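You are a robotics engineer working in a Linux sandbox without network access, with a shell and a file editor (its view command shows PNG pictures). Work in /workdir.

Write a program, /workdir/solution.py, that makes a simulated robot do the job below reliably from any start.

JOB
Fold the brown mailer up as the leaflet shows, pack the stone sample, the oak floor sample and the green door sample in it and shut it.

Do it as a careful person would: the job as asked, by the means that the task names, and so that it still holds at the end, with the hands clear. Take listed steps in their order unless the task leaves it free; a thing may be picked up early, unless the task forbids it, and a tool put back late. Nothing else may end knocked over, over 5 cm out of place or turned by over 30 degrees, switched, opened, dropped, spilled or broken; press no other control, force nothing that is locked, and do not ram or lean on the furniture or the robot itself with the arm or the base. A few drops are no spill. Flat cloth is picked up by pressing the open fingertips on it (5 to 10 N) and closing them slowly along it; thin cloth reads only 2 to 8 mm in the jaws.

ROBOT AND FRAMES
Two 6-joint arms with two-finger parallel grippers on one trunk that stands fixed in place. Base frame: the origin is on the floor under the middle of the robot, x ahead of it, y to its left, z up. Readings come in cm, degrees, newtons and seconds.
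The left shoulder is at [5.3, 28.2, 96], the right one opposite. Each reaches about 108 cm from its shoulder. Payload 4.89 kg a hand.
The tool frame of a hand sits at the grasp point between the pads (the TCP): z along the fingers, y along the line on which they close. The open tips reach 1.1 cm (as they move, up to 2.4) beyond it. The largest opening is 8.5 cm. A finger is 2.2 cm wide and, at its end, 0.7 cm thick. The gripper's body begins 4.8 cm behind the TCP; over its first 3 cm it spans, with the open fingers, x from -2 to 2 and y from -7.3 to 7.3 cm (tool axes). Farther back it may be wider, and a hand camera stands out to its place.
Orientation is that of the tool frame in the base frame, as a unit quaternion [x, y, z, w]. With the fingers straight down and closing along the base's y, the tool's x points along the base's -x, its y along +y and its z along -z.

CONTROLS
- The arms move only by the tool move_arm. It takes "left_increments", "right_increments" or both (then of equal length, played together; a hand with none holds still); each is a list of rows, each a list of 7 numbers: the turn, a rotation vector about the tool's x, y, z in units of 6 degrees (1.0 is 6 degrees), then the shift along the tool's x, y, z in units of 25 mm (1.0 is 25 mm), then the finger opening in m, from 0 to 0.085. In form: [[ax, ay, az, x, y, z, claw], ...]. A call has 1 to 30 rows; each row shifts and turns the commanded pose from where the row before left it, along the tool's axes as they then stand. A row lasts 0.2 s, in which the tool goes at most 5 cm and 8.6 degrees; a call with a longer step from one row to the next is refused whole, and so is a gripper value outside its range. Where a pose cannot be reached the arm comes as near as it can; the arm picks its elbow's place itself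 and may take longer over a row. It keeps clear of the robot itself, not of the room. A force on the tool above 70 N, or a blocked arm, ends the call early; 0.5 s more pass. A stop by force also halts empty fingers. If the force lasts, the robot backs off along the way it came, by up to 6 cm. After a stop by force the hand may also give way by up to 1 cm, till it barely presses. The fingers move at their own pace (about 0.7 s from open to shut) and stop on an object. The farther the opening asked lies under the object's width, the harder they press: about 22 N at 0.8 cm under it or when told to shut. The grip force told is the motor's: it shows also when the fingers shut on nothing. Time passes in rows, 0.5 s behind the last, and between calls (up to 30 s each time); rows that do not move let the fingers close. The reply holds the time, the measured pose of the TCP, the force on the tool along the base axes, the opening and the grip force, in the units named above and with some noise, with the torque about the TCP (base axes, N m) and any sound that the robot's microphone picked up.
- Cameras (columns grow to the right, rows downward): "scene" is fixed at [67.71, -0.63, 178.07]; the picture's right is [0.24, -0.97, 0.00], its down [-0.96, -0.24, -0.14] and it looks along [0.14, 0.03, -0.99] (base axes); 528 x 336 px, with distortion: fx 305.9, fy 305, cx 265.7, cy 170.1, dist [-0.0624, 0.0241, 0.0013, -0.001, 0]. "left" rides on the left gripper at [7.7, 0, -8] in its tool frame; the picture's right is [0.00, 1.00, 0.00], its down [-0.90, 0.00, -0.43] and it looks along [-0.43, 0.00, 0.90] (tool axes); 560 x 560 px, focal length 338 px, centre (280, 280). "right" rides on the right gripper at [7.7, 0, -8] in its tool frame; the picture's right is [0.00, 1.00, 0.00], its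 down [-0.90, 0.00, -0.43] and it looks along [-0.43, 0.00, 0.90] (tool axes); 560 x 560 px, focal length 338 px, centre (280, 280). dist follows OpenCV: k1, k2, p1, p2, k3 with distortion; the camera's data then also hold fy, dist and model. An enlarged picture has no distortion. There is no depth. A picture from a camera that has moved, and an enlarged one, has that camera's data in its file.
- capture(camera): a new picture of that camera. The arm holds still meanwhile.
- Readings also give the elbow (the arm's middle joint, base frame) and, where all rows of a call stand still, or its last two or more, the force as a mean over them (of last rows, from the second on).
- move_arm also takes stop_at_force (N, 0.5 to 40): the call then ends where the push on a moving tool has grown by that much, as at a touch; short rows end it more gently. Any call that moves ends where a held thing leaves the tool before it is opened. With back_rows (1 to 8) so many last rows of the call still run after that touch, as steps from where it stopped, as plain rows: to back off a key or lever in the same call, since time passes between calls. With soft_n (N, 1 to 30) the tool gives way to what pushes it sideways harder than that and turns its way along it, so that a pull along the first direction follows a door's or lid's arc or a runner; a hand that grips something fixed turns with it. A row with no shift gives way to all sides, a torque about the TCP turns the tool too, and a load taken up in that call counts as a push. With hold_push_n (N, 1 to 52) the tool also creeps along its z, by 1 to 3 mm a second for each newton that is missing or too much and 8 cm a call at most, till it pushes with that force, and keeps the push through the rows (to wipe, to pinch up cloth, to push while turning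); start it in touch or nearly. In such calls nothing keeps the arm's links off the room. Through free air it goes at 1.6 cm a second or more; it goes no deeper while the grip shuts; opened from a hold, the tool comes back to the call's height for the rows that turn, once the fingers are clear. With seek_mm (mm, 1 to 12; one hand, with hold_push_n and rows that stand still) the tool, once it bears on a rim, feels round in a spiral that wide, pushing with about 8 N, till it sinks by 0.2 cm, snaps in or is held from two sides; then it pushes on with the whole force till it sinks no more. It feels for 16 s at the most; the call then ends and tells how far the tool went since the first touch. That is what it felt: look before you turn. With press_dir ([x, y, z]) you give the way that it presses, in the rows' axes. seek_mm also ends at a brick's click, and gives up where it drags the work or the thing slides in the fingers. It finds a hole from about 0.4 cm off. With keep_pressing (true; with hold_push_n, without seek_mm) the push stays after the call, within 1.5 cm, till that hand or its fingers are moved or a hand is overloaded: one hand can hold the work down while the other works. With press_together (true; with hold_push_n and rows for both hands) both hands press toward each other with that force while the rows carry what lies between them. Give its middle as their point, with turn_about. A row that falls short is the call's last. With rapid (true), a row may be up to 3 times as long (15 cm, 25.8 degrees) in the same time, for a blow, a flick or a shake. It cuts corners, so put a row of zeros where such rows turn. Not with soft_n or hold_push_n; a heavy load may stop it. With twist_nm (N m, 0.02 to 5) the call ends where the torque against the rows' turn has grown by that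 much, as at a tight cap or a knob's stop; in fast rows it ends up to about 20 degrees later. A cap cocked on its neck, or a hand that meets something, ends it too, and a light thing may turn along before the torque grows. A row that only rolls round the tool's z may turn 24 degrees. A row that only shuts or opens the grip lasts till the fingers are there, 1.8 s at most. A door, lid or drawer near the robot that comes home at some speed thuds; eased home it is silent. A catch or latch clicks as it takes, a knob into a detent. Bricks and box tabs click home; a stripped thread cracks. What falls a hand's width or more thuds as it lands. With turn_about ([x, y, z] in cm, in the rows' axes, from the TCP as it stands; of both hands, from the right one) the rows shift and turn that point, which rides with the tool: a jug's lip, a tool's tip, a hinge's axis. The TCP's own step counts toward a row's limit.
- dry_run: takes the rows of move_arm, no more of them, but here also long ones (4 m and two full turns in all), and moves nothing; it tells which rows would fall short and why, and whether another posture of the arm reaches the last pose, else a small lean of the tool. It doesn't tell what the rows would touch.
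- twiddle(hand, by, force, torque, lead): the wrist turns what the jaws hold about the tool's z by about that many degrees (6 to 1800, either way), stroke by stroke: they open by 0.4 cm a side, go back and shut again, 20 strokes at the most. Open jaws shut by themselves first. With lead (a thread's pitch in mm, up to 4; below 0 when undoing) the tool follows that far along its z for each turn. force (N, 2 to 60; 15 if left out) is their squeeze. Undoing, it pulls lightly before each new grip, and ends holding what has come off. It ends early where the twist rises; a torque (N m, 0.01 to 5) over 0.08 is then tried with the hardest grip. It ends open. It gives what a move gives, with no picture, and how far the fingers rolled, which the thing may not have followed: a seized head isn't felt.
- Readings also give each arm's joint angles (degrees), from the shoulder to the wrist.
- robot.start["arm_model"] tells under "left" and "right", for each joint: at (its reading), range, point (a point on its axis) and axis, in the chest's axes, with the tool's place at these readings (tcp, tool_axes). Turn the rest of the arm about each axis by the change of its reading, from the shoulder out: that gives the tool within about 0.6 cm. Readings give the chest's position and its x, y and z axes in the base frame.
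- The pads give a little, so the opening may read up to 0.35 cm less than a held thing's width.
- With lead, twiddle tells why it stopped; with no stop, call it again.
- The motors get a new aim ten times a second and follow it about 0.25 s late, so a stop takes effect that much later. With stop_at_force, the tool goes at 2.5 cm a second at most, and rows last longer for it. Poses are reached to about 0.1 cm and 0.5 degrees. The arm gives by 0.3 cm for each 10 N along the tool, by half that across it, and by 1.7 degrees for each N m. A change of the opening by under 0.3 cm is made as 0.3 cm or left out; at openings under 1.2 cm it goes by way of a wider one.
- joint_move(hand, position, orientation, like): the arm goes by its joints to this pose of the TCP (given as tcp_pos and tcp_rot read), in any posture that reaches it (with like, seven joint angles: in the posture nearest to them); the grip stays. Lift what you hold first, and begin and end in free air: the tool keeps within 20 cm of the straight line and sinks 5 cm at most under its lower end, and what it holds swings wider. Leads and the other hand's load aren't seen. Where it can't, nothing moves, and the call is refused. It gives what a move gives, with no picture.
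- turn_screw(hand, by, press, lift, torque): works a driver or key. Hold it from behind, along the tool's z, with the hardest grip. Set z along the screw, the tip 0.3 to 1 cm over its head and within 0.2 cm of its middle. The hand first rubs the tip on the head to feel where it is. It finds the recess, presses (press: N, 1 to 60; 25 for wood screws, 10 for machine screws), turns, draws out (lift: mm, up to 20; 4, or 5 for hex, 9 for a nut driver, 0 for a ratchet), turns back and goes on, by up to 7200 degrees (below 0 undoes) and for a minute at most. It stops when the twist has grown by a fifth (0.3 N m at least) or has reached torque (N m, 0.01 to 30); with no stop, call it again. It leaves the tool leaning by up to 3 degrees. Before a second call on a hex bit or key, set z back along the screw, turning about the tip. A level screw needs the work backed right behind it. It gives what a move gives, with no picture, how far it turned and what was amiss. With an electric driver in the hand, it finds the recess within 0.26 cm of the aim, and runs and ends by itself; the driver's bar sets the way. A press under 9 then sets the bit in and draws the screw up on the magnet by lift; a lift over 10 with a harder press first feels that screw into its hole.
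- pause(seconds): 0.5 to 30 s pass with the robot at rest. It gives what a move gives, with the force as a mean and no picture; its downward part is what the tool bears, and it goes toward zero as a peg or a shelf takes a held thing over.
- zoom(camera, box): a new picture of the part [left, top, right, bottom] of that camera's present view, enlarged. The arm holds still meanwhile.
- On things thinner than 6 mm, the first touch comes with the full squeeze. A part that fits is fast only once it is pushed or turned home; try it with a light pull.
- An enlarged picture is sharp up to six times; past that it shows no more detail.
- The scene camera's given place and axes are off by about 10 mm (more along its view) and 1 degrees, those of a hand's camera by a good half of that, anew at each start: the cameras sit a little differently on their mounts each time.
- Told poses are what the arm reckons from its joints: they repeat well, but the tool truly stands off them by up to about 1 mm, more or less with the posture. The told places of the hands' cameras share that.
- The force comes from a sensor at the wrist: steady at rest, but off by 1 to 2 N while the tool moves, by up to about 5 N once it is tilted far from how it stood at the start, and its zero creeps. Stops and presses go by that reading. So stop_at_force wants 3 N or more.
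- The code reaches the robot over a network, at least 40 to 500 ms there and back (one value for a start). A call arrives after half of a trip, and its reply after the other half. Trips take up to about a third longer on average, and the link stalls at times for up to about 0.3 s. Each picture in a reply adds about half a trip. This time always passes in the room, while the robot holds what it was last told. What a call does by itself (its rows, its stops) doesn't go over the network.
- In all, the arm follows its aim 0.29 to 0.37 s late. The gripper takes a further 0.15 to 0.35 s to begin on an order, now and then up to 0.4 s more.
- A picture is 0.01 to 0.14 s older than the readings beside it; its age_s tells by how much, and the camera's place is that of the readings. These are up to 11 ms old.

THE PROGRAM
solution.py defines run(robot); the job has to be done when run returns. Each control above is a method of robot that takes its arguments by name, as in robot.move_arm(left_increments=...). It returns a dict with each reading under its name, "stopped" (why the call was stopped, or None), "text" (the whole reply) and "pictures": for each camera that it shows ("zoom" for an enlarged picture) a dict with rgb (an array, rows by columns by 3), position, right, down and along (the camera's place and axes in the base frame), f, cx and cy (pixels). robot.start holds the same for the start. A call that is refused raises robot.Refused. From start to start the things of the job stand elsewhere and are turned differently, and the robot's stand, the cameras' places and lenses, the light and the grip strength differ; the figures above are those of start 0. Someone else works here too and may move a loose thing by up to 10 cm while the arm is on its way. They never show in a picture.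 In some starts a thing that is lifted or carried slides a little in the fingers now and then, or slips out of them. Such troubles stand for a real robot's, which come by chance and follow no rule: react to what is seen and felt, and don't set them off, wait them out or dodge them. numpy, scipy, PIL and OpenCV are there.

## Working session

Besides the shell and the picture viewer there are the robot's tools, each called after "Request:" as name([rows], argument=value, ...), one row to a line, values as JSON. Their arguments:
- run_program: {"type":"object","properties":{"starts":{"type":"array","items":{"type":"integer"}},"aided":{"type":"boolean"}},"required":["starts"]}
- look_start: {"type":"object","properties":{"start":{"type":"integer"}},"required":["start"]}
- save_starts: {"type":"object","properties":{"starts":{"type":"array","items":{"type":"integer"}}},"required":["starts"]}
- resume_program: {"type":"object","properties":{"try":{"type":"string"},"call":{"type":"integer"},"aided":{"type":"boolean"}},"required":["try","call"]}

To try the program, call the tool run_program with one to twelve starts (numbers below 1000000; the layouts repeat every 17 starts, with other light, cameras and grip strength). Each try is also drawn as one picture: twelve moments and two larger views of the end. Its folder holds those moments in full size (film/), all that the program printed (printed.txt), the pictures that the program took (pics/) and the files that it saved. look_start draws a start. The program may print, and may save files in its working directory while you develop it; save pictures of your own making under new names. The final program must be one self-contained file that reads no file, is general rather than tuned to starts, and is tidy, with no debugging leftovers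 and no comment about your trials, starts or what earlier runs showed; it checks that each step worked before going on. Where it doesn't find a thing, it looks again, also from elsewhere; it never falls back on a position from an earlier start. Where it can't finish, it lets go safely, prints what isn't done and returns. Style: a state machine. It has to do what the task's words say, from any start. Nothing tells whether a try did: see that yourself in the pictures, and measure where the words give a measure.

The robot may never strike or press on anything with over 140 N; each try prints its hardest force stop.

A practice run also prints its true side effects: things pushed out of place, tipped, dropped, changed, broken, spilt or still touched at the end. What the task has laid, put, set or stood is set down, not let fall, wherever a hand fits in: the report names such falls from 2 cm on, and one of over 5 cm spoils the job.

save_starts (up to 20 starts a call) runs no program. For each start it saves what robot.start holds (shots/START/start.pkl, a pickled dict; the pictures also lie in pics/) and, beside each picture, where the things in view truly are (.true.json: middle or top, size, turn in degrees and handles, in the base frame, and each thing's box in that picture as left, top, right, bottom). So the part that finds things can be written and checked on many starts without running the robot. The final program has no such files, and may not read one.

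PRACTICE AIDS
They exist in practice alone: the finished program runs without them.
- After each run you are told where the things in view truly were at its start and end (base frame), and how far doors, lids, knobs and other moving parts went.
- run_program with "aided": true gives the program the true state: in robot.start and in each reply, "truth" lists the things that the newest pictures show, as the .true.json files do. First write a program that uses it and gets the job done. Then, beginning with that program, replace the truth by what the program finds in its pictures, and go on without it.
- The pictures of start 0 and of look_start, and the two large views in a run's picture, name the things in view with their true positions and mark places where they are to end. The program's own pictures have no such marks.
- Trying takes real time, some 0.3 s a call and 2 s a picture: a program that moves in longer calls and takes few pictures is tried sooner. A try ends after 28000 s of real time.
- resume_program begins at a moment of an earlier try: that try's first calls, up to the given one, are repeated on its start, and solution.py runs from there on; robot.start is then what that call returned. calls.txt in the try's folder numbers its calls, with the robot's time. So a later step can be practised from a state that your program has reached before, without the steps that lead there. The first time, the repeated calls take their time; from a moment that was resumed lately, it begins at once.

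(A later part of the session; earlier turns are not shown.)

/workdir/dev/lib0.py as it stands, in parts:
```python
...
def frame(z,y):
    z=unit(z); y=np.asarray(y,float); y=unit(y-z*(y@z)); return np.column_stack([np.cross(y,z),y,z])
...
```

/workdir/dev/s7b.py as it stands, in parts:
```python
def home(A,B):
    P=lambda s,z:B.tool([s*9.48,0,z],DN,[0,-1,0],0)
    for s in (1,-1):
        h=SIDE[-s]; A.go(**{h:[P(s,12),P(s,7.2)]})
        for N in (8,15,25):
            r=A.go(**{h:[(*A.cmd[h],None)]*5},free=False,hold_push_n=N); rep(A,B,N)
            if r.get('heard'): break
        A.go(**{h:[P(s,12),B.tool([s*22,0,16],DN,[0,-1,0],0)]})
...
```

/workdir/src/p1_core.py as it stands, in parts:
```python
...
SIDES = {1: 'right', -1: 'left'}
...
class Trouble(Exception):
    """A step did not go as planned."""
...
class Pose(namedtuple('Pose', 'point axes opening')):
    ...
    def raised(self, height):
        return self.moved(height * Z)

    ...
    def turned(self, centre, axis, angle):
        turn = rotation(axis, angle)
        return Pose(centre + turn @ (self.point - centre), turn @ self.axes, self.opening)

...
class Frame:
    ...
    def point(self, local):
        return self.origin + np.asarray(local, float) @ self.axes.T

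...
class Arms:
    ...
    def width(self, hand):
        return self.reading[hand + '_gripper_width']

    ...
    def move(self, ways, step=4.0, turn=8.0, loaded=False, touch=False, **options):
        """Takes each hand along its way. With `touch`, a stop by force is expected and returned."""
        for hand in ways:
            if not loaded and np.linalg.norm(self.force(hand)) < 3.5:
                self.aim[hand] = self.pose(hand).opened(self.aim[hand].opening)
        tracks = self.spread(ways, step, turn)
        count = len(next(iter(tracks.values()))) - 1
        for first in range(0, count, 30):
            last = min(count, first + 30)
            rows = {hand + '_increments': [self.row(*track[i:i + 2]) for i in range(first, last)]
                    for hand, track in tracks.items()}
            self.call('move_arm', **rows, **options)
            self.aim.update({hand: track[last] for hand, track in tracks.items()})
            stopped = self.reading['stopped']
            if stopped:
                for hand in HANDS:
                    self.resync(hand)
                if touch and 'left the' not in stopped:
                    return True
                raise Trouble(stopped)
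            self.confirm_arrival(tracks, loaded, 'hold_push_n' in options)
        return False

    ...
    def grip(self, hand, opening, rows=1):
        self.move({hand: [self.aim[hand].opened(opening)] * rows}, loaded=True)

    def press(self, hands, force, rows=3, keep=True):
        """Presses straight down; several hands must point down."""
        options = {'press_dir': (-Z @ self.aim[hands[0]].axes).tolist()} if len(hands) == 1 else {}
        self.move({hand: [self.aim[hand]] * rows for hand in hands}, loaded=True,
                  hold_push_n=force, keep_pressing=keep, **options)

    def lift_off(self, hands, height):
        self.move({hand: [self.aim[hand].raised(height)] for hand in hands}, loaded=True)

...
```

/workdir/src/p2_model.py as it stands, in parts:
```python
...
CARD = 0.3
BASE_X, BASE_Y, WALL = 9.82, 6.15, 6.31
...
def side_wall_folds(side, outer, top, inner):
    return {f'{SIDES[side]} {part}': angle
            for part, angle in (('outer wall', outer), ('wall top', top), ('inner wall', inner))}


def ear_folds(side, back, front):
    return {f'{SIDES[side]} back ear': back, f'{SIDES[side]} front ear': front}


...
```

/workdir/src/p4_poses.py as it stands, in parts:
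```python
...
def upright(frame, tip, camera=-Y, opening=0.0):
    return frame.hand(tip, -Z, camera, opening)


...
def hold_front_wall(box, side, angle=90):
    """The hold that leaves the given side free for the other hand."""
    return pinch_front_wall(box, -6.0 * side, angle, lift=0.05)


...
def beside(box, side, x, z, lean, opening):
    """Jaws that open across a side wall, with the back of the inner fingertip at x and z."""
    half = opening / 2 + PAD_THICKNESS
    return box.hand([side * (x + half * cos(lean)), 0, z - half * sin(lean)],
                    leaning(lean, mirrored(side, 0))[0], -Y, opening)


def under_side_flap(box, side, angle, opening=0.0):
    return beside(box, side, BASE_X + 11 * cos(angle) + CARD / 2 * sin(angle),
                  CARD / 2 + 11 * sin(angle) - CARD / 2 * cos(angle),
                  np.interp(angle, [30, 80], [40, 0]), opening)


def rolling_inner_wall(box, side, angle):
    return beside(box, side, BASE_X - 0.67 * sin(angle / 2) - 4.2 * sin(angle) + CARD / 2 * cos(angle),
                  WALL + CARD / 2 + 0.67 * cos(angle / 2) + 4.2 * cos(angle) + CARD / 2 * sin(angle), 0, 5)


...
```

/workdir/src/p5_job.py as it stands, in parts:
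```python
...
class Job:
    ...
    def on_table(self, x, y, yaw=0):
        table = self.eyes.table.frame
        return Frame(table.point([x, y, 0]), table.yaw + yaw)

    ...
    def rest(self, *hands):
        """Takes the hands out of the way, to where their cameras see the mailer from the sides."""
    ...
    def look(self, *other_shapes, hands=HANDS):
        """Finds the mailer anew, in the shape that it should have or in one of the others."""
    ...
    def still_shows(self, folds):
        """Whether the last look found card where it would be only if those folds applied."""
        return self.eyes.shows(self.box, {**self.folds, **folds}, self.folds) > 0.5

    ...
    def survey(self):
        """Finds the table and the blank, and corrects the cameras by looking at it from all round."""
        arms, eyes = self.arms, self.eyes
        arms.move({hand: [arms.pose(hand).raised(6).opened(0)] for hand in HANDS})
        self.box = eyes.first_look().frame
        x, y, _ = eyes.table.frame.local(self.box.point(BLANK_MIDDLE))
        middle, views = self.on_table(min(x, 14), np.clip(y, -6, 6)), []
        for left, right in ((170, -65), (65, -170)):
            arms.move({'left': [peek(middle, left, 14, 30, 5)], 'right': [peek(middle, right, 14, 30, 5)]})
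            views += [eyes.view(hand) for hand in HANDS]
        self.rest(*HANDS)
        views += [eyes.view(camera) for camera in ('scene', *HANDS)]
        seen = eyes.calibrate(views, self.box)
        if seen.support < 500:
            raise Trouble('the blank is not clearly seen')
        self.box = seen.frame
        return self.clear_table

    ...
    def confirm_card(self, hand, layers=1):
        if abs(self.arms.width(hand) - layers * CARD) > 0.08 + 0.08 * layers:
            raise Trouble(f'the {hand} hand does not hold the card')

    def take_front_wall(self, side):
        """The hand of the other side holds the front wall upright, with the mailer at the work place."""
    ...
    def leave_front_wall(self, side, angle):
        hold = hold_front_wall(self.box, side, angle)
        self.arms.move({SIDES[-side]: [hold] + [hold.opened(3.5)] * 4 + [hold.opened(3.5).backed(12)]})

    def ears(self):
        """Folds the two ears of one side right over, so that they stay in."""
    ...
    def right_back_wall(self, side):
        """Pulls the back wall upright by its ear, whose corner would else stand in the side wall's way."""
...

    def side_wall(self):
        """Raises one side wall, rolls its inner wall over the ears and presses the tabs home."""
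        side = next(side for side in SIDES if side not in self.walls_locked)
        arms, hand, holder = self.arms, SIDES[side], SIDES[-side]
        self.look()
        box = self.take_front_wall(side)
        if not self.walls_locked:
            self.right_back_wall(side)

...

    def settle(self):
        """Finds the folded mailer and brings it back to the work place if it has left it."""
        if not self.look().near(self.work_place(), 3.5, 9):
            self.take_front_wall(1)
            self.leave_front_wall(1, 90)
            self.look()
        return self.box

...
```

Request:
run_program(starts=[0,3,10,11,1,4], aided=true)

```text
start 0: the program ran to its end; ended at 591 s after 307 calls; force stops 0; side effects: none; picture: runs/041_start0/film.png
truly, at the start (base frame, cm): brown mailer middle [72.8, -2.3, 74.1], turned -83.0 degrees; stone sample middle [88.5, 26.2, 74.9], turned 67.0 degrees; brown mailer inside top [73.2, -2.3, 74.3], turned -83.0 degrees; oak floor sample middle [86.1, -29.5, 74.8], turned -157.0 degrees; green door sample middle [76.3, 27.8, 74.8], turned 8.0 degrees; brown mailer right front ear middle [65.2, -15.6, 74.1], turned to -0.0 degrees (shut 90.0, open 0.0); brown mailer right inner wall middle [75.2, -22.1, 74.1], turned to 0.0 degrees (shut 90.0, open 0.0); brown mailer right wall top middle [74.8, -18.7, 74.1], turned to 0.0 degrees (shut 90.0, open 0.0); brown mailer right outer wall middle [74.4, -15.2, 74.1], turned to 0.0 degrees (shut 90.0, open 0.0); brown mailer front wall middle [63.6, -3.4, 74.1], turned to 0.0 degrees (shut 90.0, open 0.0); brown mailer left inner wall middle [70.5, 17.4, 74.1], turned to 0.0 degrees (shut 90.0, open 0.0); brown mailer left front ear middle [62.3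, 8.7, 74.1], turned to -0.0 degrees (shut 90.0, open 0.0); brown mailer right back ear middle [83.4, -13.4, 74.1], turned to 0.0 degrees (shut 90.0, open 0.0); brown mailer left wall top middle [70.9, 14.0, 74.1], turned to 0.0 degrees (shut 90.0, open 0.0); brown mailer left outer wall middle [71.3, 10.6, 74.1], turned to 0.0 degrees (shut 90.0, open 0.0); brown mailer back wall middle [82.1, -1.2, 74.1], turned to -0.0 degrees (shut 90.0, open 0.0)
truly, at the end (base frame, cm): brown mailer middle [69.1, 3.3, 74.1], turned -91.0 degrees; stone sample middle [85.2, 37.5, 74.9], turned 0.0 degrees; brown mailer inside top [69.5, 3.3, 74.3], turned -91.0 degrees; oak floor sample middle [85.3, -36.6, 74.8], turned -180.0 degrees; green door sample middle [71.3, 39.0, 74.8], turned 0.0 degrees; brown mailer left lid wing middle [77.7, 14.2, 86.2], turned to 0.2 degrees (shut 90.0, open 0.0); brown mailer left front ear middle [63.8, 12.5, 78.2], turned to 97.4 degrees (shut 90.0, open 0.0); brown mailer right lid wing middle [77.3, -7.9, 86.2], turned to 1.3 degrees (shut 90.0, open 0.0); brown mailer tuck flap middle [80.5, 3.1, 94.4], turned to -1.3 degrees (shut 90.0, open 0.0); brown mailer right inner wall middle [69.0, -9.0, 80.8], turned to 44.8 degrees (shut 90.0, open 0.0); brown mailer left inner wall middle [69.4, 23.2, 74.2], turned to 0.1 degrees (shut 90.0, open 0.0); brown mailer right wall top middle [68.9, -11.4, 78.5], turned to 55.6 degrees (shut 90.0, open 0.0); brown mailer left wall top middle [69.3, 19.7, 74.2], turned to 0.2 degrees (shut 90.0, open 0.0); brown mailer left back ear middle [72.8, 12.6, 77.3], turned to 91.1 degrees (shut 90.0, open 0.0); brown mailer left outer wall middle [69.3, 16.3, 74.2], turned to 0.4 degrees (shut 90.0,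 open 0.0); brown mailer lid middle [77.5, 3.1, 86.1], turned to -17.3 degrees (shut 90.0, open 0.0)
truly, parts that move: brown mailer right front ear turns from 90 (shut) to 0 (open) degrees: -0 at the start, -0 to 168.3 on the way, 89.9 at the end; brown mailer right inner wall turns from 90 (shut) to 0 (open) degrees: 0 at the start, 0 to 79.8 on the way, 44.8 at the end; brown mailer right wall top turns from 90 (shut) to 0 (open) degrees: 0 at the start, 0 to 99.2 on the way, 55.6 at the end; brown mailer right outer wall turns from 90 (shut) to 0 (open) degrees: 0 at the start, -0.3 to 90.4 on the way, 39.3 at the end; brown mailer front wall turns from 90 (shut) to 0 (open) degrees: 0 at the start, 0 to 107.7 on the way, 58 at the end; brown mailer left inner wall turns from 90 (shut) to 0 (open) degrees: 0 at the start, 0 to 0.1 on the way, 0.1 at the end; brown mailer left front ear turns from 90 (shut) to 0 (open) degrees: -0 at the start, -0 to 172 on the way, 97.4 at the end; brown mailer right back ear turns from 90 (shut) to 0 (open) degrees: 0 at the start, -77.7 to 160.8 on the way, 84.9 at the end
side_wall: the right hand does not hold the card
side_wall: the mailer has moved
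side_wall: stopped in row 1 (right hand): the force on the tool changed by as much as was asked; the commanded pose now lies on the row's line, as far along as the tool got
side_wall: stopped in row 2 (right hand): the force on the tool changed by as much as was asked; the commanded pose now lies on the row's line, as far along as the tool got
side_wall: stopped in row 2 (right hand): the force on the tool changed by as much as was asked; the commanded pose now lies on the row's line, as far along as the tool got
Not done: fold the mailer up, pack the stone sample, pack the oak floor sample, pack the green door sample, shut the mailer

start 3: the program ran to its end; ended at 587 s after 285 calls; force stops 0; side effects: none; picture: runs/041_start3/film.png
truly, at the start (base frame, cm): brown mailer middle [78.9, -15.4, 74.1], turned 26.0 degrees; stone sample middle [64.4, 20.1, 74.9], turned 92.0 degrees; brown mailer inside top [78.8, -15.0, 74.3], turned 26.0 degrees; oak floor sample middle [85.8, -35.0, 74.8], turned -10.0 degrees; green door sample middle [89.7, 20.4, 74.8], turned -28.0 degrees; brown mailer left inner wall middle [61.0, -24.0, 74.1], turned to 0.0 degrees (shut 90.0, open 0.0); brown mailer left wall top middle [64.1, -22.5, 74.1], turned to 0.0 degrees (shut 90.0, open 0.0); brown mailer tuck flap middle [67.2, 9.2, 74.1], turned to -0.0 degrees (shut 90.0, open 0.0); brown mailer left outer wall middle [67.2, -21.0, 74.1], turned to 0.0 degrees (shut 90.0, open 0.0); brown mailer left front ear middle [71.9, -28.9, 74.1], turned to -0.0 degrees (shut 90.0, open 0.0); brown mailer left back ear middle [63.9, -12.4, 74.1], turned to 0.0 degrees (shut 90.0, open 0.0); brown mailer left lid wing middle [61.0, -3.4, 74.1], turned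 to 0.0 degrees (shut 90.0, open 0.0); brown mailer lid middle [71.0, 1.3, 74.1], turned to -0.0 degrees (shut 90.0, open 0.0); brown mailer front wall middle [82.9, -23.8, 74.1], turned to 0.0 degrees (shut 90.0, open 0.0); brown mailer right lid wing middle [80.9, 6.1, 74.1], turned to 0.0 degrees (shut 90.0, open 0.0); brown mailer back wall middle [74.9, -7.0, 74.1], turned to -0.0 degrees (shut 90.0, open 0.0)
truly, at the end (base frame, cm): brown mailer middle [73.1, 1.9, 74.1], turned -99.0 degrees; stone sample middle [64.8, 38.9, 74.9], turned -179.0 degrees; brown mailer inside top [73.5, 1.8, 74.3], turned -99.0 degrees; oak floor sample middle [85.8, -35.0, 74.8], turned -10.0 degrees; green door sample middle [85.4, 32.0, 74.8], turned -1.0 degrees; brown mailer right wall top middle [70.9, -11.8, 79.3], turned to 53.5 degrees (shut 90.0, open 0.0); brown mailer right inner wall middle [71.4, -9.0, 81.1], turned to 47.6 degrees (shut 90.0, open 0.0); brown mailer left front ear middle [69.3, 11.8, 78.2], turned to 96.5 degrees (shut 90.0, open 0.0); brown mailer right lid wing middle [80.1, -10.5, 86.1], turned to 1.3 degrees (shut 90.0, open 0.0); brown mailer right front ear middle [66.3, -6.8, 78.2], turned to 86.7 degrees (shut 90.0, open 0.0); brown mailer left lid wing middle [83.6, 11.3, 86.1], turned to 0.2 degrees (shut 90.0, open 0.0); brown mailer left inner wall middle [76.3, 21.5, 74.2], turned to 0.2 degrees (shut 90.0, open 0.0)
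truly, parts that move: brown mailer left inner wall turns from 90 (shut) to 0 (open) degrees: 0 at the start, 0 to 0.2 on the way, 0.2 at the end; brown mailer left wall top turns from 90 (shut) to 0 (open) degrees: 0 at the start, 0 to 0.4 on the way, 0.3 at the end; brown mailer tuck flap turns from 90 (shut) to 0 (open) degrees: -0 at the start, -3.1 to -0 on the way, -1.3 at the end; brown mailer left outer wall turns from 90 (shut) to 0 (open) degrees: 0 at the start, 0 to 11.7 on the way, 0.1 at the end; brown mailer left front ear turns from 90 (shut) to 0 (open) degrees: -0 at the start, -0 to 170.5 on the way, 96.5 at the end; brown mailer left back ear turns from 90 (shut) to 0 (open) degrees: 0 at the start, -78.1 to 164.2 on the way, 92.8 at the end; brown mailer left lid wing turns from 90 (shut) to 0 (open) degrees: 0 at the start, 0 to 0.2 on the way, 0.2 at the end; brown mailer lid turns from 90 (shut) to 0 (open) degrees: -0 at the start, -37.8 to 7.3 on the way, -17.1 at the end
side_wall: the right hand does not hold the card
side_wall: the mailer has moved
side_wall: the mailer has moved
side_wall: the mailer has moved
side_wall: the mailer has moved
Not done: fold the mailer up, pack the stone sample, pack the oak floor sample, pack the green door sample, shut the mailer

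start 10: the program ran to its end; ended at 427 s after 246 calls; force stops 0; side effects: none; picture: runs/041_start10/film.png
truly, at the start (base frame, cm): brown mailer middle [81.3, 5.4, 74.1], turned 142.0 degrees; stone sample middle [81.6, 43.1, 74.9], turned 145.0 degrees; brown mailer inside top [81.1, 5.1, 74.3], turned 142.0 degrees; oak floor sample middle [78.1, -46.1, 74.8], turned 14.0 degrees; green door sample middle [104.3, 20.6, 74.8], turned -51.0 degrees; brown mailer tuck flap middle [64.6, -16.1, 74.1], turned to -0.0 degrees (shut 90.0, open 0.0); brown mailer right lid wing middle [61.2, -2.5, 74.1], turned to 0.0 degrees (shut 90.0, open 0.0); brown mailer lid middle [70.0, -9.2, 74.1], turned to -0.0 degrees (shut 90.0, open 0.0); brown mailer left lid wing middle [78.7, -16.0, 74.1], turned to 0.0 degrees (shut 90.0, open 0.0); brown mailer right back ear middle [66.0, 5.7, 74.1], turned to 0.0 degrees (shut 90.0, open 0.0); brown mailer right front ear middle [77.3, 20.2, 74.1], turned to -0.0 degrees (shut 90.0, open 0.0); brown mailer right inner wall middle [65.6, 17.6, 74.1], turned to 0.0 degrees (shut 90.0, open 0.0); brown mailer back wall middle [75.6, -2.0, 74.1], turned to -0.0 degrees (shut 90.0, open 0.0); brown mailer right wall top middle [68.3, 15.5, 74.1], turned to 0.0 degrees (shut 90.0, open 0.0); brown mailer right outer wall middle [71.1, 13.4, 74.1], turned to 0.0 degrees (shut 90.0, open 0.0); brown mailer left back ear middle [85.4, -9.3, 74.1], turned to 0.0 degrees (shut 90.0, open 0.0)
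truly, at the end (base frame, cm): brown mailer middle [69.1, 3.1, 74.1], turned -91.0 degrees; stone sample middle [81.6, 43.1, 74.9], turned 145.0 degrees; brown mailer inside top [69.5, 3.0, 74.3], turned -91.0 degrees; oak floor sample middle [78.1, -46.1, 74.8], turned 14.0 degrees; green door sample middle [104.3, 20.6, 74.8], turned -51.0 degrees; brown mailer left lid wing middle [77.9, 13.9, 86.2], turned to 0.2 degrees (shut 90.0, open 0.0); brown mailer right lid wing middle [77.3, -8.2, 86.2], turned to 1.3 degrees (shut 90.0, open 0.0); brown mailer left front ear middle [63.9, 12.4, 78.2], turned to 95.3 degrees (shut 90.0, open 0.0); brown mailer right inner wall middle [68.8, -9.4, 81.0], turned to 39.9 degrees (shut 90.0, open 0.0); brown mailer tuck flap middle [80.5, 2.8, 94.3], turned to -1.3 degrees (shut 90.0, open 0.0); brown mailer left inner wall middle [69.6, 23.0, 74.2], turned to 0.2 degrees (shut 90.0, open 0.0); brown mailer right wall top middle [68.8, -11.6, 78.5], turned to 55.3 degrees (shut 90.0, open 0.0); brown mailer left wall top middle [69.5, 19.5, 74.2], turned to 0.3 degrees (shut 90.0, open 0.0); brown mailer left back ear middle [72.9, 12.4, 77.3], turned to 91.7 degrees (shut 90.0, open 0.0); brown mailer left outer wall middle [69.5, 16.1, 74.2], turned to 0.2 degrees (shut 90.0, open 0.0); brown mailer right front ear middle [63.5, -6.3, 78.2], turned to 90.1 degrees (shut 90.0, open 0.0)
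truly, parts that move: brown mailer tuck flap turns from 90 (shut) to 0 (open) degrees: -0 at the start, -3.5 to -0 on the way, -1.3 at the end; brown mailer right lid wing turns from 90 (shut) to 0 (open) degrees: 0 at the start, 0 to 7.5 on the way, 1.3 at the end; brown mailer lid turns from 90 (shut) to 0 (open) degrees: -0 at the start, -37.8 to 5.7 on the way, -16.9 at the end; brown mailer left lid wing turns from 90 (shut) to 0 (open) degrees: 0 at the start, 0 to 0.2 on the way, 0.2 at the end; brown mailer right back ear turns from 90 (shut) to 0 (open) degrees: 0 at the start, -78.1 to 163.9 on the way, 88.1 at the end; brown mailer right front ear turns from 90 (shut) to 0 (open) degrees: -0 at the start, -0 to 170.7 on the way, 90.1 at the end; brown mailer right inner wall turns from 90 (shut) to 0 (open) degrees: 0 at the start, 0 to 72.7 on the way, 39.9 at the end; brown mailer back wall turns from 90 (shut) to 0 (open) degrees: -0 at the start, -0 to 161.1 on the way, 87.5 at the end
side_wall: the right hand does not hold the card
side_wall: the mailer has moved
side_wall: the mailer has moved
side_wall: stopped in row 2 (right hand): the force on the tool changed by as much as was asked; the commanded pose now lies on the row's line, as far along as the tool got
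side_wall: stopped in row 2 (right hand): the force on the tool changed by as much as was asked; the commanded pose now lies on the row's line, as far along as the tool got
Not done: fold the mailer up, pack the stone sample, pack the oak floor sample, pack the green door sample, shut the mailer

start 11: the program ran to its end; ended at 52 s after 35 calls; force stops 0; side effects: none; picture: runs/041_start11/film.png
truly, at the start (base frame, cm): brown mailer middle [86.3, -6.3, 74.1], turned 139.0 degrees; stone sample middle [83.9, 36.3, 74.9], turned 128.0 degrees; brown mailer inside top [86.0, -6.6, 74.3], turned 139.0 degrees; oak floor sample middle [80.7, -45.6, 74.8], turned 90.0 degrees; green door sample middle [92.3, 21.0, 74.8], turned 166.0 degrees; brown mailer tuck flap middle [68.6, -27.0, 74.1], turned to -0.0 degrees (shut 90.0, open 0.0); brown mailer right lid wing middle [65.8, -13.2, 74.1], turned to 0.0 degrees (shut 90.0, open 0.0); brown mailer lid middle [74.3, -20.3, 74.1], turned to -0.0 degrees (shut 90.0, open 0.0); brown mailer left lid wing middle [82.6, -27.6, 74.1], turned to 0.0 degrees (shut 90.0, open 0.0); brown mailer right back ear middle [71.0, -5.3, 74.1], turned to 0.0 degrees (shut 90.0, open 0.0); brown mailer back wall middle [80.2, -13.4, 74.1], turned to -0.0 degrees (shut 90.0, open 0.0); brown mailer right inner wall middle [71.1, 6.6, 74.1], turned to 0.0 degrees (shut 90.0, open 0.0); brown mailer right wall top middle [73.7, 4.4, 74.1], turned to 0.0 degrees (shut 90.0, open 0.0); brown mailer left back ear middle [89.6, -21.2, 74.1], turned to 0.0 degrees (shut 90.0, open 0.0); brown mailer right outer wall middle [76.4, 2.1, 74.1], turned to 0.0 degrees (shut 90.0, open 0.0); brown mailer right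 front ear middle [82.9, 8.6, 74.1], turned to -0.0 degrees (shut 90.0, open 0.0)
truly, at the end (base frame, cm): brown mailer middle [86.3, -6.3, 74.1], turned 139.0 degrees; stone sample middle [83.9, 36.3, 74.9], turned 128.0 degrees; brown mailer inside top [86.0, -6.6, 74.3], turned 139.0 degrees; oak floor sample middle [80.7, -45.6, 74.8], turned 90.0 degrees; green door sample middle [92.3, 21.0, 74.8], turned 166.0 degrees; brown mailer tuck flap middle [68.6, -27.0, 74.1], turned to -0.0 degrees (shut 90.0, open 0.0); brown mailer lid middle [74.3, -20.3, 74.1], turned to -0.0 degrees (shut 90.0, open 0.0); brown mailer left lid wing middle [82.6, -27.6, 74.1], turned to 0.0 degrees (shut 90.0, open 0.0); brown mailer right lid wing middle [65.8, -13.2, 74.1], turned to 0.0 degrees (shut 90.0, open 0.0)
truly, parts that move: brown mailer tuck flap turns from 90 (shut) to 0 (open) degrees: -0 at the start, -0 to -0 on the way, -0 at the end; brown mailer right lid wing turns from 90 (shut) to 0 (open) degrees: 0 at the start, 0 to 0 on the way, 0 at the end; brown mailer lid turns from 90 (shut) to 0 (open) degrees: -0 at the start, -0 to -0 on the way, -0 at the end; brown mailer left lid wing turns from 90 (shut) to 0 (open) degrees: 0 at the start, 0 to 0 on the way, 0 at the end; brown mailer right back ear turns from 90 (shut) to 0 (open) degrees: 0 at the start, 0 to 0 on the way, 0 at the end; brown mailer back wall turns from 90 (shut) to 0 (open) degrees: -0 at the start, -0 to -0 on the way, -0 at the end; brown mailer right inner wall turns from 90 (shut) to 0 (open) degrees: 0 at the start, 0 to 0 on the way, 0 at the end; brown mailer right wall top turns from 90 (shut) to 0 (open) degrees: 0 at the start, 0 to 0 on the way, 0 at the end
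survey: a hand fell short (left)
survey: a hand fell short (left)
survey: a hand fell short (left)
survey: a hand fell short (left)
survey: a hand fell short (left)
Not done: fold the mailer up, pack the stone sample, pack the oak floor sample, pack the green door sample, shut the mailer

start 1: the program ran to its end; ended at 568 s after 310 calls; force stops 0; side effects: none; picture: runs/041_start1/film.png
truly, at the start (base frame, cm): brown mailer middle [76.2, -2.9, 74.1], turned -113.0 degrees; stone sample middle [63.9, 22.8, 74.9], turned -173.0 degrees; brown mailer inside top [76.6, -3.1, 74.3], turned -113.0 degrees; oak floor sample middle [81.3, -29.1, 74.8], turned 57.0 degrees; green door sample middle [74.0, 27.2, 74.8], turned -114.0 degrees; brown mailer right front ear middle [63.0, -10.7, 74.1], turned to -0.0 degrees (shut 90.0, open 0.0); brown mailer right inner wall middle [68.6, -21.3, 74.1], turned to 0.0 degrees (shut 90.0, open 0.0); brown mailer right wall top middle [69.9, -18.2, 74.1], turned to 0.0 degrees (shut 90.0, open 0.0); brown mailer right outer wall middle [71.2, -14.9, 74.1], turned to 0.0 degrees (shut 90.0, open 0.0); brown mailer front wall middle [67.7, 0.6, 74.1], turned to 0.0 degrees (shut 90.0, open 0.0); brown mailer right back ear middle [80.0, -17.8, 74.1], turned to 0.0 degrees (shut 90.0, open 0.0); brown mailer left front ear middle [72.5, 11.9, 74.1], turned to -0.0 degrees (shut 90.0, open 0.0); brown mailer left inner wall middle [83.9, 15.4, 74.1], turned to 0.0 degrees (shut 90.0, open 0.0); brown mailer back wall middle [84.8, -6.5, 74.1], turned to -0.0 degrees (shut 90.0, open 0.0); brown mailer left wall top middle [82.6, 12.3, 74.1], turned to 0.0 degrees (shut 90.0, open 0.0); brown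 mailer left outer wall middle [81.2, 9.1, 74.1], turned to 0.0 degrees (shut 90.0, open 0.0)
truly, at the end (base frame, cm): brown mailer middle [68.2, 2.3, 74.1], turned -89.0 degrees; stone sample middle [64.9, 38.9, 74.9], turned -180.0 degrees; brown mailer inside top [68.6, 2.3, 74.3], turned -89.0 degrees; oak floor sample middle [83.8, -34.5, 74.8], turned 0.0 degrees; green door sample middle [82.4, 32.0, 74.8], turned 180.0 degrees; brown mailer left lid wing middle [76.3, 13.5, 86.2], turned to 0.1 degrees (shut 90.0, open 0.0); brown mailer left front ear middle [62.6, 11.3, 78.1], turned to 97.2 degrees (shut 90.0, open 0.0); brown mailer right inner wall middle [68.5, -9.8, 80.6], turned to 49.9 degrees (shut 90.0, open 0.0); brown mailer left inner wall middle [67.7, 22.2, 74.2], turned to 0.1 degrees (shut 90.0, open 0.0); brown mailer right wall top middle [68.6, -12.4, 78.5], turned to 55.6 degrees (shut 90.0, open 0.0); brown mailer right lid wing middle [76.8, -8.6, 86.2], turned to 1.3 degrees (shut 90.0, open 0.0); brown mailer left wall top middle [67.8, 18.8, 74.2], turned to 0.2 degrees (shut 90.0, open 0.0); brown mailer tuck flap middle [79.5, 2.6, 94.4], turned to -1.3 degrees (shut 90.0, open 0.0); brown mailer right front ear middle [63.1, -7.3, 78.2], turned to 90.5 degrees (shut 90.0, open 0.0); brown mailer left outer wall middle [67.9, 15.3, 74.2], turned to 0.2 degrees (shut 90.0, open 0.0); brown mailer left back ear middle [71.5, 11.8, 77.2], turned to 91.5 degrees (shut 90.0, open 0.0)
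truly, parts that move: brown mailer right front ear turns from 90 (shut) to 0 (open) degrees: -0 at the start, -0 to 168.9 on the way, 90.5 at the end; brown mailer right inner wall turns from 90 (shut) to 0 (open) degrees: 0 at the start, 0 to 88.9 on the way, 49.9 at the end; brown mailer right wall top turns from 90 (shut) to 0 (open) degrees: 0 at the start, 0 to 99.3 on the way, 55.6 at the end; brown mailer right outer wall turns from 90 (shut) to 0 (open) degrees: 0 at the start, -0.2 to 90.4 on the way, 39.4 at the end; brown mailer front wall turns from 90 (shut) to 0 (open) degrees: 0 at the start, 0 to 109.3 on the way, 58.6 at the end; brown mailer right back ear turns from 90 (shut) to 0 (open) degrees: 0 at the start, -78.9 to 165 on the way, 85.1 at the end; brown mailer left front ear turns from 90 (shut) to 0 (open) degrees: -0 at the start, -0 to 172 on the way, 97.2 at the end; brown mailer left inner wall turns from 90 (shut) to 0 (open) degrees: 0 at the start, 0 to 0.1 on the way, 0.1 at the end
side_wall: the right hand does not hold the card
side_wall: stopped in row 1 (right hand): the force on the tool changed by as much as was asked; the commanded pose now lies on the row's line, as far along as the tool got
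side_wall: stopped in row 2 (right hand): the force on the tool changed by as much as was asked; the commanded pose now lies on the row's line, as far along as the tool got
side_wall: stopped in row 2 (right hand): the force on the tool changed by as much as was asked; the commanded pose now lies on the row's line, as far along as the tool got
side_wall: stopped in row 1 (right hand): the force on the tool changed by as much as was asked; the commanded pose now lies on the row's line, as far along as the tool got
Not done: fold the mailer up, pack the stone sample, pack the oak floor sample, pack the green door sample, shut the mailer

start 4: the program ran to its end; ended at 443 s after 259 calls; force stops 0; side effects: none; picture: runs/041_start4/film.png
truly, at the start (base frame, cm): brown mailer middle [73.4, -2.8, 74.1], turned -80.0 degrees; stone sample middle [86.9, 33.2, 74.9], turned -132.0 degrees; brown mailer inside top [73.8, -2.7, 74.3], turned -80.0 degrees; oak floor sample middle [73.7, -37.6, 74.8], turned -30.0 degrees; green door sample middle [98.5, 25.0, 74.8], turned -62.0 degrees; brown mailer right front ear middle [66.4, -16.4, 74.1], turned to -0.0 degrees (shut 90.0, open 0.0); brown mailer left inner wall middle [70.1, 16.9, 74.1], turned to 0.0 degrees (shut 90.0, open 0.0); brown mailer left front ear middle [62.3, 7.8, 74.1], turned to -0.0 degrees (shut 90.0, open 0.0); brown mailer left wall top middle [70.7, 13.5, 74.1], turned to 0.0 degrees (shut 90.0, open 0.0); brown mailer left outer wall middle [71.3, 10.1, 74.1], turned to 0.0 degrees (shut 90.0, open 0.0); brown mailer right inner wall middle [76.8, -22.4, 74.1], turned to 0.0 degrees (shut 90.0, open 0.0); brown mailer right wall top middle [76.2, -19.0,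 74.1], turned to 0.0 degrees (shut 90.0, open 0.0); brown mailer right outer wall middle [75.6, -15.6, 74.1], turned to 0.0 degrees (shut 90.0, open 0.0); brown mailer front wall middle [64.3, -4.3, 74.1], turned to 0.0 degrees (shut 90.0, open 0.0); brown mailer left back ear middle [80.4, 10.8, 74.1], turned to 0.0 degrees (shut 90.0, open 0.0); brown mailer right back ear middle [84.5, -13.3, 74.1], turned to 0.0 degrees (shut 90.0, open 0.0)
truly, at the end (base frame, cm): brown mailer middle [68.9, 3.1, 74.1], turned -91.0 degrees; stone sample middle [86.9, 33.2, 74.9], turned -132.0 degrees; brown mailer inside top [69.3, 3.1, 74.3], turned -91.0 degrees; oak floor sample middle [73.7, -37.6, 74.8], turned -30.0 degrees; green door sample middle [98.5, 25.0, 74.8], turned -62.0 degrees; brown mailer left lid wing middle [77.7, 14.1, 86.1], turned to 0.2 degrees (shut 90.0, open 0.0); brown mailer left front ear middle [63.6, 12.4, 78.2], turned to 95.8 degrees (shut 90.0, open 0.0); brown mailer right lid wing middle [77.4, -8.0, 86.2], turned to 1.3 degrees (shut 90.0, open 0.0); brown mailer tuck flap middle [80.7, 3.0, 94.2], turned to -1.3 degrees (shut 90.0, open 0.0); brown mailer left inner wall middle [69.1, 23.0, 74.3], turned to 0.1 degrees (shut 90.0, open 0.0); brown mailer right inner wall middle [68.8, -9.0, 80.6], turned to 49.5 degrees (shut 90.0, open 0.0); brown mailer right wall top middle [68.8, -11.6, 78.5], turned to 55.4 degrees (shut 90.0, open 0.0); brown mailer left wall top middle [69.1, 19.6, 74.2], turned to 0.7 degrees (shut 90.0, open 0.0); brown mailer left back ear middle [72.6, 12.5, 77.3], turned to 91.9 degrees (shut 90.0, open 0.0); brown mailer left outer wall middle [69.0, 16.1, 74.2], turned to 0.3 degrees (shut 90.0, open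 0.0); brown mailer right front ear middle [63.4, -6.5, 78.2], turned to 87.4 degrees (shut 90.0, open 0.0)
truly, parts that move: brown mailer right front ear turns from 90 (shut) to 0 (open) degrees: -0 at the start, -0 to 170.2 on the way, 87.4 at the end; brown mailer left inner wall turns from 90 (shut) to 0 (open) degrees: 0 at the start, 0 to 0.1 on the way, 0.1 at the end; brown mailer left front ear turns from 90 (shut) to 0 (open) degrees: -0 at the start, -0 to 171 on the way, 95.8 at the end; brown mailer left wall top turns from 90 (shut) to 0 (open) degrees: 0 at the start, 0 to 0.8 on the way, 0.7 at the end; brown mailer left outer wall turns from 90 (shut) to 0 (open) degrees: 0 at the start, 0 to 11 on the way, 0.3 at the end; brown mailer right inner wall turns from 90 (shut) to 0 (open) degrees: 0 at the start, 0 to 89.7 on the way, 49.5 at the end; brown mailer right wall top turns from 90 (shut) to 0 (open) degrees: 0 at the start, 0 to 99.3 on the way, 55.4 at the end; brown mailer right outer wall turns from 90 (shut) to 0 (open) degrees: 0 at the start, -0.3 to 90.4 on the way, 39.5 at the end
side_wall: the right hand does not hold the card
side_wall: stopped in row 1 (right hand): the force on the tool changed by as much as was asked; the commanded pose now lies on the row's line, as far along as the tool got
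side_wall: the mailer has moved
side_wall: the mailer has moved
side_wall: stopped in row 1 (right hand): the force on the tool changed by as much as was asked; the commanded pose now lies on the row's line, as far along as the tool got
Not done: fold the mailer up, pack the stone sample, pack the oak floor sample, pack the green door sample, shut the mailer
```

```bash
cd /workdir; for s in 0 3 10 1 4; do f=runs/041_start$s/log.txt; n=$(grep -n -m1 TROUBLE.*right.hand.does $f | cut -d: -f1); echo "== $s"; sed -n "$((n-7)),$((n-1))p" $f | cut -c1-130; done; dev/lg 041_start11 1 8
```

```text
== 0
#235 444s side_wall:1240 l[-6 -6.2 3]F[0 0 0]w0.28 r[16.2 -0.1 9.5]F[0 0 1]w0.0 box[-0.1 0]0 Louwa=1 Rinwa=7 Rouwa=56 Rwato=8  
#236 446s side_wall:1242 r[13.2 0.1 11.1]F[2 0 1]w5.0  Rouwa=86  
#237 450s side_wall:1243 r[8.4 0 7.2]F[0 -1 3]w5.04  Rinwa=13 Rouwa=90 Rwato=70  
#238 451s side_wall:1244 r[8.2 0 3.3]F[0 -1 4]w5.04  Rinwa=34 Rwato=99  
#239 453s side_wall:1246 r[8.4 0 2.6]F[-2 -1 2]w3.6  Rfrea=94 Rinwa=48  
#240 454s side_wall:1246 r[9 -0.1 2.6]F[-8 -2 1]w2.2 box[0.2 0]-1 Rfrea=90 Rinwa=63  
#241 456s side_wall:1246 r[9.1 -0.1 2.7]F[-9 -2 2]w2.12  Rinwa=69 Rwato=94  
== 3
#226 468s side_wall:1240 l[-6 -6.2 3]F[-1 0 1]w0.28 r[16.2 0 9.4]F[0 0 -2]w0.0 box[0.1 -0.1]0 Louwa=1 Rinwa=7 Rouwa=57 Rwato=8  
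#227 471s side_wall:1242 r[13.2 0 11.2]F[1 0 0]w4.99  Rouwa=88  
#228 474s side_wall:1243 r[8.4 0 7.1]F[-1 0 2]w5.04  Rinwa=13 Rouwa=90 Rwato=70  
#229 476s side_wall:1244 r[8.3 0 3.2]F[-1 0 3]w5.04  Rinwa=32 Rwato=99  
#230 478s side_wall:1246 r[8.4 -0.1 2.5]F[-3 0 0]w3.61 box[0.2 -0.2]-1 Rfrea=94 Rinwa=45  
#231 480s side_wall:1246 r[9.2 0.1 2.7]F[-4 -1 0]w2.23  Rfrea=90 Rinwa=63  
#232 482s side_wall:1246 r[9.4 0 2.8]F[-6 -1 1]w1.91 box[0.4 -0.1]-1 Rinwa=79 Rwato=86  
== 10
#178 309s side_wall:1240 l[-5.8 -6.2 3.1]F[-1 0 1]w0.28 r[16.1 0 9.3]F[0 0 0]w0.0 box[0.2 0]0 Louwa=1 Rinwa=8 Rouwa=57 Rwato=9  
#179 311s side_wall:1242 r[13.2 -0.1 11.2]F[1 0 -1]w4.96  Rinwa=6 Rouwa=88 Rwato=7  
#180 314s side_wall:1243 r[8.4 0 7.2]F[0 -1 2]w4.96  Rinwa=12 Rouwa=90 Rwato=70  
#181 316s side_wall:1244 r[8.2 -0.1 3.2]F[0 -1 3]w5.01  Rinwa=32 Rwato=99  
#182 317s side_wall:1246 r[8.5 0 2.5]F[-3 -2 1]w3.53  Rfrea=94 Rinwa=46  
#183 319s side_wall:1246 r[9.2 0 2.6]F[-3 -1 0]w2.24  Rfrea=90 Rinwa=63  
#184 320s side_wall:1246 r[9.3 0 2.7]F[-6 0 0]w2.21 box[0.4 -0.1]0 Rinwa=67 Rwato=95  
== 1
#235 420s side_wall:1240 l[-6 -6.1 3.1]F[0 0 2]w0.26 r[16.2 0.1 9.4]F[2 0 0]w0.0 box[-0.1 0.2]1 Louwa=1 Rinwa=7 Rouwa=56 Rwato=8  
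#236 422s side_wall:1242 r[13.2 0 11.1]F[1 -1 0]w4.95  Rouwa=86  
#237 426s side_wall:1243 r[8.3 0 7.2]F[-1 0 2]w5.02  Rinwa=12 Rouwa=90 Rwato=74  
#238 427s side_wall:1244 r[8.3 0.1 3.3]F[-1 1 3]w5.02  Rinwa=36 Rwato=99  
#239 429s side_wall:1246 r[8.4 -0.1 2.5]F[-2 -1 1]w3.56  Rfrea=94 Rinwa=49  
#240 430s side_wall:1246 r[9.1 0 2.6]F[-7 -2 0]w2.28 box[0.2 0.1]-0 Rfrea=90 Rinwa=63 Rwato=98  
#241 433s side_wall:1246 r[9.3 0 2.7]F[-7 -2 0]w1.95  Rinwa=80 Rwato=86  
== 4
#191 326s side_wall:1240 l[-5.9 -6.2 3.1]F[-1 0 1]w0.28 r[16.1 0 9.3]F[0 0 -1]w0.0 box[0.3 0]-0 Louwa=1 Rinwa=8 Rouwa=56 Rwato=9  
#192 329s side_wall:1242 r[13.2 0 11.1]F[1 0 0]w4.96  Rinwa=6 Rouwa=88 Rwato=7  
#193 332s side_wall:1243 r[8.4 0 7.2]F[1 -1 2]w5.0  Rinwa=12 Rouwa=90 Rwato=72  
#194 334s side_wall:1244 r[8.2 0.1 3.2]F[-1 0 3]w5.0  Rinwa=32 Rwato=99  
#195 335s side_wall:1246 r[8.5 0 2.6]F[-2 -1 1]w3.56  Rfrea=94 Rinwa=47  
#196 336s side_wall:1246 r[9.2 0 2.6]F[-4 0 0]w2.32  Rbaea=90 Rfrea=90 Rinwa=63  
#197 338s side_wall:1246 r[9.4 0 2.7]F[-3 -1 1]w2.0  Rinwa=78 Rwato=87  
#1 2s survey:1000 l[57.9 27.3 30.6]F[0 0 0]w0.0 r[60.1 -25.8 31.3]F[0 0 0]w0.0 box[86.3 -6.3]139   
#3 6s survey:1005 l[16.8 9.3 30]F[0 0 0]w0.0 r[-8 8 30.1]F[-1 0 0]w0.0 box[0.4 -1.1]-0   
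#6 9s survey:1005 l[10 -7.5 29.9]F[0 0 0]w0.0 r[10.5 12.3 30]F[0 -1 0]w0.0    
TROUBLE a hand fell short (left)
#7 12s rest:888 l[41 -15.5 36]F[0 -1 1]w0.0 r[0.7 31.5 35.9]F[-1 -2 1]w0.0    
STATE survey #7
#8 13s survey:1000 l[40.9 -15.4 42]F[0 -1 1]w0.0 r[0.7 31.5 41.9]F[-1 -2 1]w0.0    
```

```bash
cd /workdir
python3 - <<'EOF'
p='/workdir/src/p5_job.py'; s=open(p).read()
s=s.replace("middle, views = self.on_table(min(x, 14), np.clip(y, -6, 6)), []","middle, views = self.on_table(min(x, 14, 75 - eyes.table.frame.origin[0]), np.clip(y, -6, 6)), []")
a=s.index("    def side_wall(self):"); b=s.index("    def settle(self):")
s=s[:a]+'''    def roll_flat_flap(self, side):
        """Tips the mailer to get a finger under its side flap, raises that and rolls it over the ears."""
        arms, box, hand, holder = self.arms, self.box, SIDES[side], SIDES[-side]

        def tipped(angle):
            return hold_front_wall(box, side).turned(box.point([-side * BASE_X, 0, 0]), box.axes[:, 1],
                                                     -side * angle)

        if not self.walls_locked:
            self.right_back_wall(side)
        outside = beside(box, side, 26, 3.5, 40, 0)
        arms.move({hand: [outside.raised(12), outside], holder: [tipped(0), tipped(12)]})
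        arms.move({hand: [under_side_flap(box, side, 22)]}, step=2)
        arms.move({hand: [under_side_flap(box, side, angle) for angle in (35, 50, 60)],
                   holder: [tipped(6), tipped(0)]}, step=2)
        arms.move({hand: [under_side_flap(box, side, angle, 5) for angle in (60, 60, 70, 80, 90)]}, step=2)
        arms.move({hand: [rolling_inner_wall(box, side, angle) for angle in range(15, 91, 15)]}, step=1)

    def roll_sprung_flap(self, side):
        """Strokes a side wall that has sprung open back over the ears."""
        arms, box, hand = self.arms, self.box, SIDES[side]
        arms.move({hand: [beside(box, side, x, z, 0, 5) for x, z in ((16, 18), (14, 9), (13, 7.8))]})
        arms.move({hand: [beside(box, side, x, z, 0, 5) for x, z in ((11.3, 7.2), (8, 6.9), (5.1, 6.9))]}, step=0.7)

    def pinch_walls(self, side):
        """Swings the inner wall down against the ears; rising a little eases its tabs over the base."""
        arms, box, hand = self.arms, self.box, SIDES[side]

        def astride(x, z, opening):
            return upright(box, [side * x, 0, z], opening=opening)

        arms.move({hand: [beside(box, side, 5, 3.2, 0, 5)]}, step=1)
        arms.move({hand: [astride(8.5, 2.2, 3.5)] * 3 + [astride(8.5, 1.5, 3.5)]}, step=1)
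        for rise in (0.3, 0.6, 0.9):
            arms.move({hand: [astride(9.1, 1.5, 2.4)] * 3}, step=1)
            arms.move({hand: [astride(9.48, 1.5 + rise * share, 0) for share in np.linspace(0, 1, 6)]})
            if arms.width(hand) < 3.6 * CARD:
                break
        self.confirm_card(hand, 3)
        arms.move({hand: [astride(9.48, 1.6, 4)] * 4 + [astride(9.48, WALL + 3, 4)]})

    def side_wall(self):
        """Raises one side wall, rolls its inner wall over the ears and presses the tabs home."""
        side = next(side for side in SIDES if side not in self.walls_locked)
        arms, hand = self.arms, SIDES[side]
        flat, sprung = side_wall_folds(side, 0, 0, 0), side_wall_folds(side, 43, 50, 50)
        self.folds = {**self.folds, **flat}
        self.look({**self.folds, **sprung})
        box = self.take_front_wall(side)
        if self.folds[f'{hand} outer wall']:
            self.roll_sprung_flap(side)
        else:
            self.roll_flat_flap(side)
        self.pinch_walls(side)
        arms.grip(hand, 0)
        arms.move({hand: [upright(box, [side * 9.48, 0, WALL + 1])]}, step=1)
        arms.press([hand], 26, rows=7, keep=False)
        arms.lift_off([hand], 6)
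        arms.move({hand: [upright(box, [side * 20, -4, 18])]})
        self.rest(hand)
        self.leave_front_wall(side, 90)
        loose = self.folds
        self.folds = {**loose, **side_wall_folds(side, 90, 90, 90), **ear_folds(side, 90, 90),
                      'front wall': 90, 'back wall': 90}
        self.look({**loose, **sprung})
        if self.folds[f'{hand} outer wall'] < 90 or self.still_shows(sprung):
            self.folds = loose
            raise Trouble(f'the {hand} wall has sprung open')
        self.walls_locked.append(side)
        return self.pack if len(self.walls_locked) == 2 else self.side_wall

'''+s[b:]
open(p,'w').write(s)
p='/workdir/src/p1_core.py'; s=open(p).read()
s=s.replace("raise Trouble(stopped)","raise Trouble(stopped.split(';')[0])")
open(p,'w').write(s)
EOF
for s in 0 3 10 1 4; do dev/lg 041_start$s | sed 's/stopped in row[^;]*;[^;]*;/stop;/g' | cut -c1-620; done; grep -h LOOK runs/041_start*/log.txt | awk '$3<2' | cut -c1-110 | head -24
```

```text
survey #0;CAL [72.84 -2.45 74.13] -83.1 1123 ([72.8, -2.3, 74.1], -83.0) edge 62.03 0.0;clear_table #12;#28 40s set_down:977 l[-38.2 17.4 0.5]F[1 0 1]w5.0  sto@[85.3, 37.5, 74.9]0 stop;clear_table #30;#46 67s set_down:977 r[35.3 8.5 0.4]F[0 0 1]w5.0  oak@[85.3, -36.6, 74.8]-180 stop;clear_table #48;#64 94s set_down:977 l[-41.4 3.7 0.5]F[0 0 1]w5.0  gre@[71.3, 39.0, 74.8]0 stop;clear_table #66;align #71;back_wall #124;front_wall #155;ears #168;SHOWS still_shows 0.00;SHOWS still_shows 0.00;ears #194;SHOWS still_shows 0.00;SHOWS still_shows 0.00;side_wall #219;TROUBLE the right hand does not hold the card;side_wall 
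survey #0;CAL [ 79.   -15.22  74.26] 25.8 1261 ([78.9, -15.4, 74.1], 26.0) edge 57.03 0.4;clear_table #12;#27 42s set_down:977 l[11.1 54.8 0.5]F[0 0 1]w5.04  sto@[64.8, 38.9, 74.9]-179 stop;clear_table #29;#45 72s set_down:977 l[26.5 39.6 0.5]F[0 0 1]w5.04  gre@[85.4, 32.0, 74.8]-1 stop;clear_table #47;align #52;back_wall #115;front_wall #146;ears #159;SHOWS still_shows 0.00;SHOWS still_shows 0.00;ears #185;SHOWS still_shows 0.00;SHOWS still_shows 0.00;side_wall #210;TROUBLE the right hand does not hold the card;side_wall #237;TROUBLE the mailer has moved;side_wall #249;TROUBLE the mailer has moved;side_wall #261
survey #0;CAL [81.29  5.41 74.24] 142.3 1080 ([81.3, 5.4, 74.1], 142.0) edge 62.0 0.1;clear_table #12;align #24;back_wall #67;front_wall #98;ears #111;SHOWS still_shows 0.00;SHOWS still_shows 0.00;ears #137;SHOWS still_shows 0.00;SHOWS still_shows 0.04;side_wall #162;TROUBLE the right hand does not hold the card;side_wall #189;TROUBLE the mailer has moved;side_wall #201;TROUBLE the mailer has moved;side_wall #213;#225 386s right_bac:1217 r[9.5 2.9 5.9]F[0 0 1]w3.53  Rbaea=88 Rinwa=43 Rouwa=40 Rwato=78 stop; the commanded pose now lies on the row's line, as far along as the tool got;side_wall #230;#241 414s right_
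survey #0;CAL [76.09 -2.92 73.96] -112.6 1363 ([76.2, -2.9, 74.1], -113.0) edge 56.84 -0.0;clear_table #12;#28 36s set_down:977 l[-34.4 -26.3 0.6]F[0 0 -2]w5.02  sto@[64.9, 38.9, 74.9]-180 stop;clear_table #30;#46 62s set_down:977 r[26 19.5 0.5]F[1 -1 0]w5.02  oak@[83.8, -34.5, 74.8]0 stop;clear_table #48;#64 89s set_down:977 l[-34.7 -7.6 1.4]F[1 1 0]w5.02  gre@[82.4, 32.0, 74.8]180 stop;clear_table #66;align #71;back_wall #124;front_wall #155;ears #168;SHOWS still_shows 0.00;SHOWS still_shows 0.00;ears #194;SHOWS still_shows 0.00;SHOWS still_shows 0.00;side_wall #219;TROUBLE the right hand does not hold the card
survey #0;CAL [73.38 -2.8  74.06] -80.3 1132 ([73.4, -2.8, 74.1], -80.0) edge 62.02 -0.1;clear_table #12;align #17;back_wall #80;front_wall #111;ears #124;SHOWS still_shows 0.00;SHOWS still_shows 0.00;ears #150;SHOWS still_shows 0.00;SHOWS still_shows 0.00;side_wall #175;TROUBLE the right hand does not hold the card;side_wall #202;#213 367s right_bac:1217 r[9.4 2.9 6.1]F[1 -1 2]w3.51  Rouwa=44 Rwato=72 stop;TROUBLE stop;side_wall #218;TROUBLE the mailer has moved;side_wall #230;TROUBLE the mailer has moved;side_wall #242;#254 431s right_bac:1217 r[9.6 2.9 5.8]F[2 -1 2]w3.51  Rouwa=35 Rwato=74 stop;TROUBLE stop;EN
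LOOK back_wall 1 [67.5 1.1] -179.2 err [0.1 -0.1] -0.2 n 225
LOOK front_wall 1 [67.6 1.3] -179.4 err [0.2 -0.2] -0.4 n 221 li=-23/-17
LOOK ears 1 [68.7 2.8] -89.4 err [0 -0.2] 0.6 n 266 frwa=58/90
LOOK ears 1 [69.1 3] -89.8 err [0.1 -0.1] 0.2 n 263 frwa=58/89
LOOK side_wall 1 [68.9 2.8] -89.2 err [0 -0.2] -0.2 n 285 frwa=58/89
LOOK side_wall 1 [71.4 1.7] -88.5 err [2.3 0] 0.5 n 154 bawa=104/89 li=-30/-17 frwa=58/89 Rfrea=97/86
LOOK side_wall 1 [70.8 1.4] -90.6 err [0.4 -0.2] 0.4 n 176 frwa=58/90 Rfrea=97/87
LOOK side_wall 1 [70.8 1.6] -91.3 err [0.1 -0.1] 0.7 n 191 Rbaea=95/85 frwa=58/89 Rfrea=97/87
LOOK side_wall 1 [71.2 1.8] -91.7 err [0 -0.2] 0.3 n 186 Rbaea=96/83 frwa=58/89 Rfrea=97/89
LOOK back_wall 1 [62.5 1.1] 179.9 err [0.2 0.1] -0.1 n 224
LOOK front_wall 1 [62.4 1.3] 179.6 err [0 0.1] -0.4 n 203
LOOK ears 1 [67 2.8] -89.6 err [0 -0.1] 0.4 n 286 frwa=58/89
LOOK ears 1 [67.2 2.9] -89.9 err [0 0] 0.1 n 290 frwa=58/89
LOOK side_wall 1 [67.1 2.7] -89.7 err [-0.1 -0.1] 0.3 n 302 frwa=58/89
LOOK side_wall 1 [68.2 1.7] -87.9 err [0.8 -0.2] 1.1 n 160 bawa=95/88 li=-24/-18 Rbaea=96/90 frwa=58/89 Rfrea=
LOOK side_wall 1 [68 1.8] -87.8 err [0.3 -0.1] 1.2 n 173 Rbaea=96/89 frwa=58/89 Rfrea=97/86
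LOOK side_wall 1 [68.1 1.8] -87.6 err [0.3 -0.2] 0.4 n 179 Rbaea=96/89 frwa=58/90 Rfrea=97/86
LOOK side_wall 1 [68.1 2] -87.2 err [0.2 -0.1] 0.8 n 173 Rbaea=95/89 frwa=58/89 Rfrea=97/90
LOOK back_wall 1 [67.4 1.1] -178.9 err [0.1 0.2] 0.1 n 227
LOOK front_wall 1 [67.6 1.1] -179.0 err [0.1 0] -0.0 n 224 li=-26/-17
LOOK ears 1 [68.9 2.9] -89.7 err [0.1 0] 0.3 n 246 frwa=58/90
LOOK ears 1 [69.1 3.2] -89.5 err [0 0.1] -0.5 n 275 frwa=58/89
LOOK side_wall 1 [69.1 3.1] -89.3 err [0 0.1] 0.7 n 263 frwa=58/89
LOOK side_wall 1 [70.6 2.4] -86.2 err [1.4 0.2] 2.8 n 99 bawa=97/89 Rbaea=96/90 frwa=58/89 Rfrea=97/87
```

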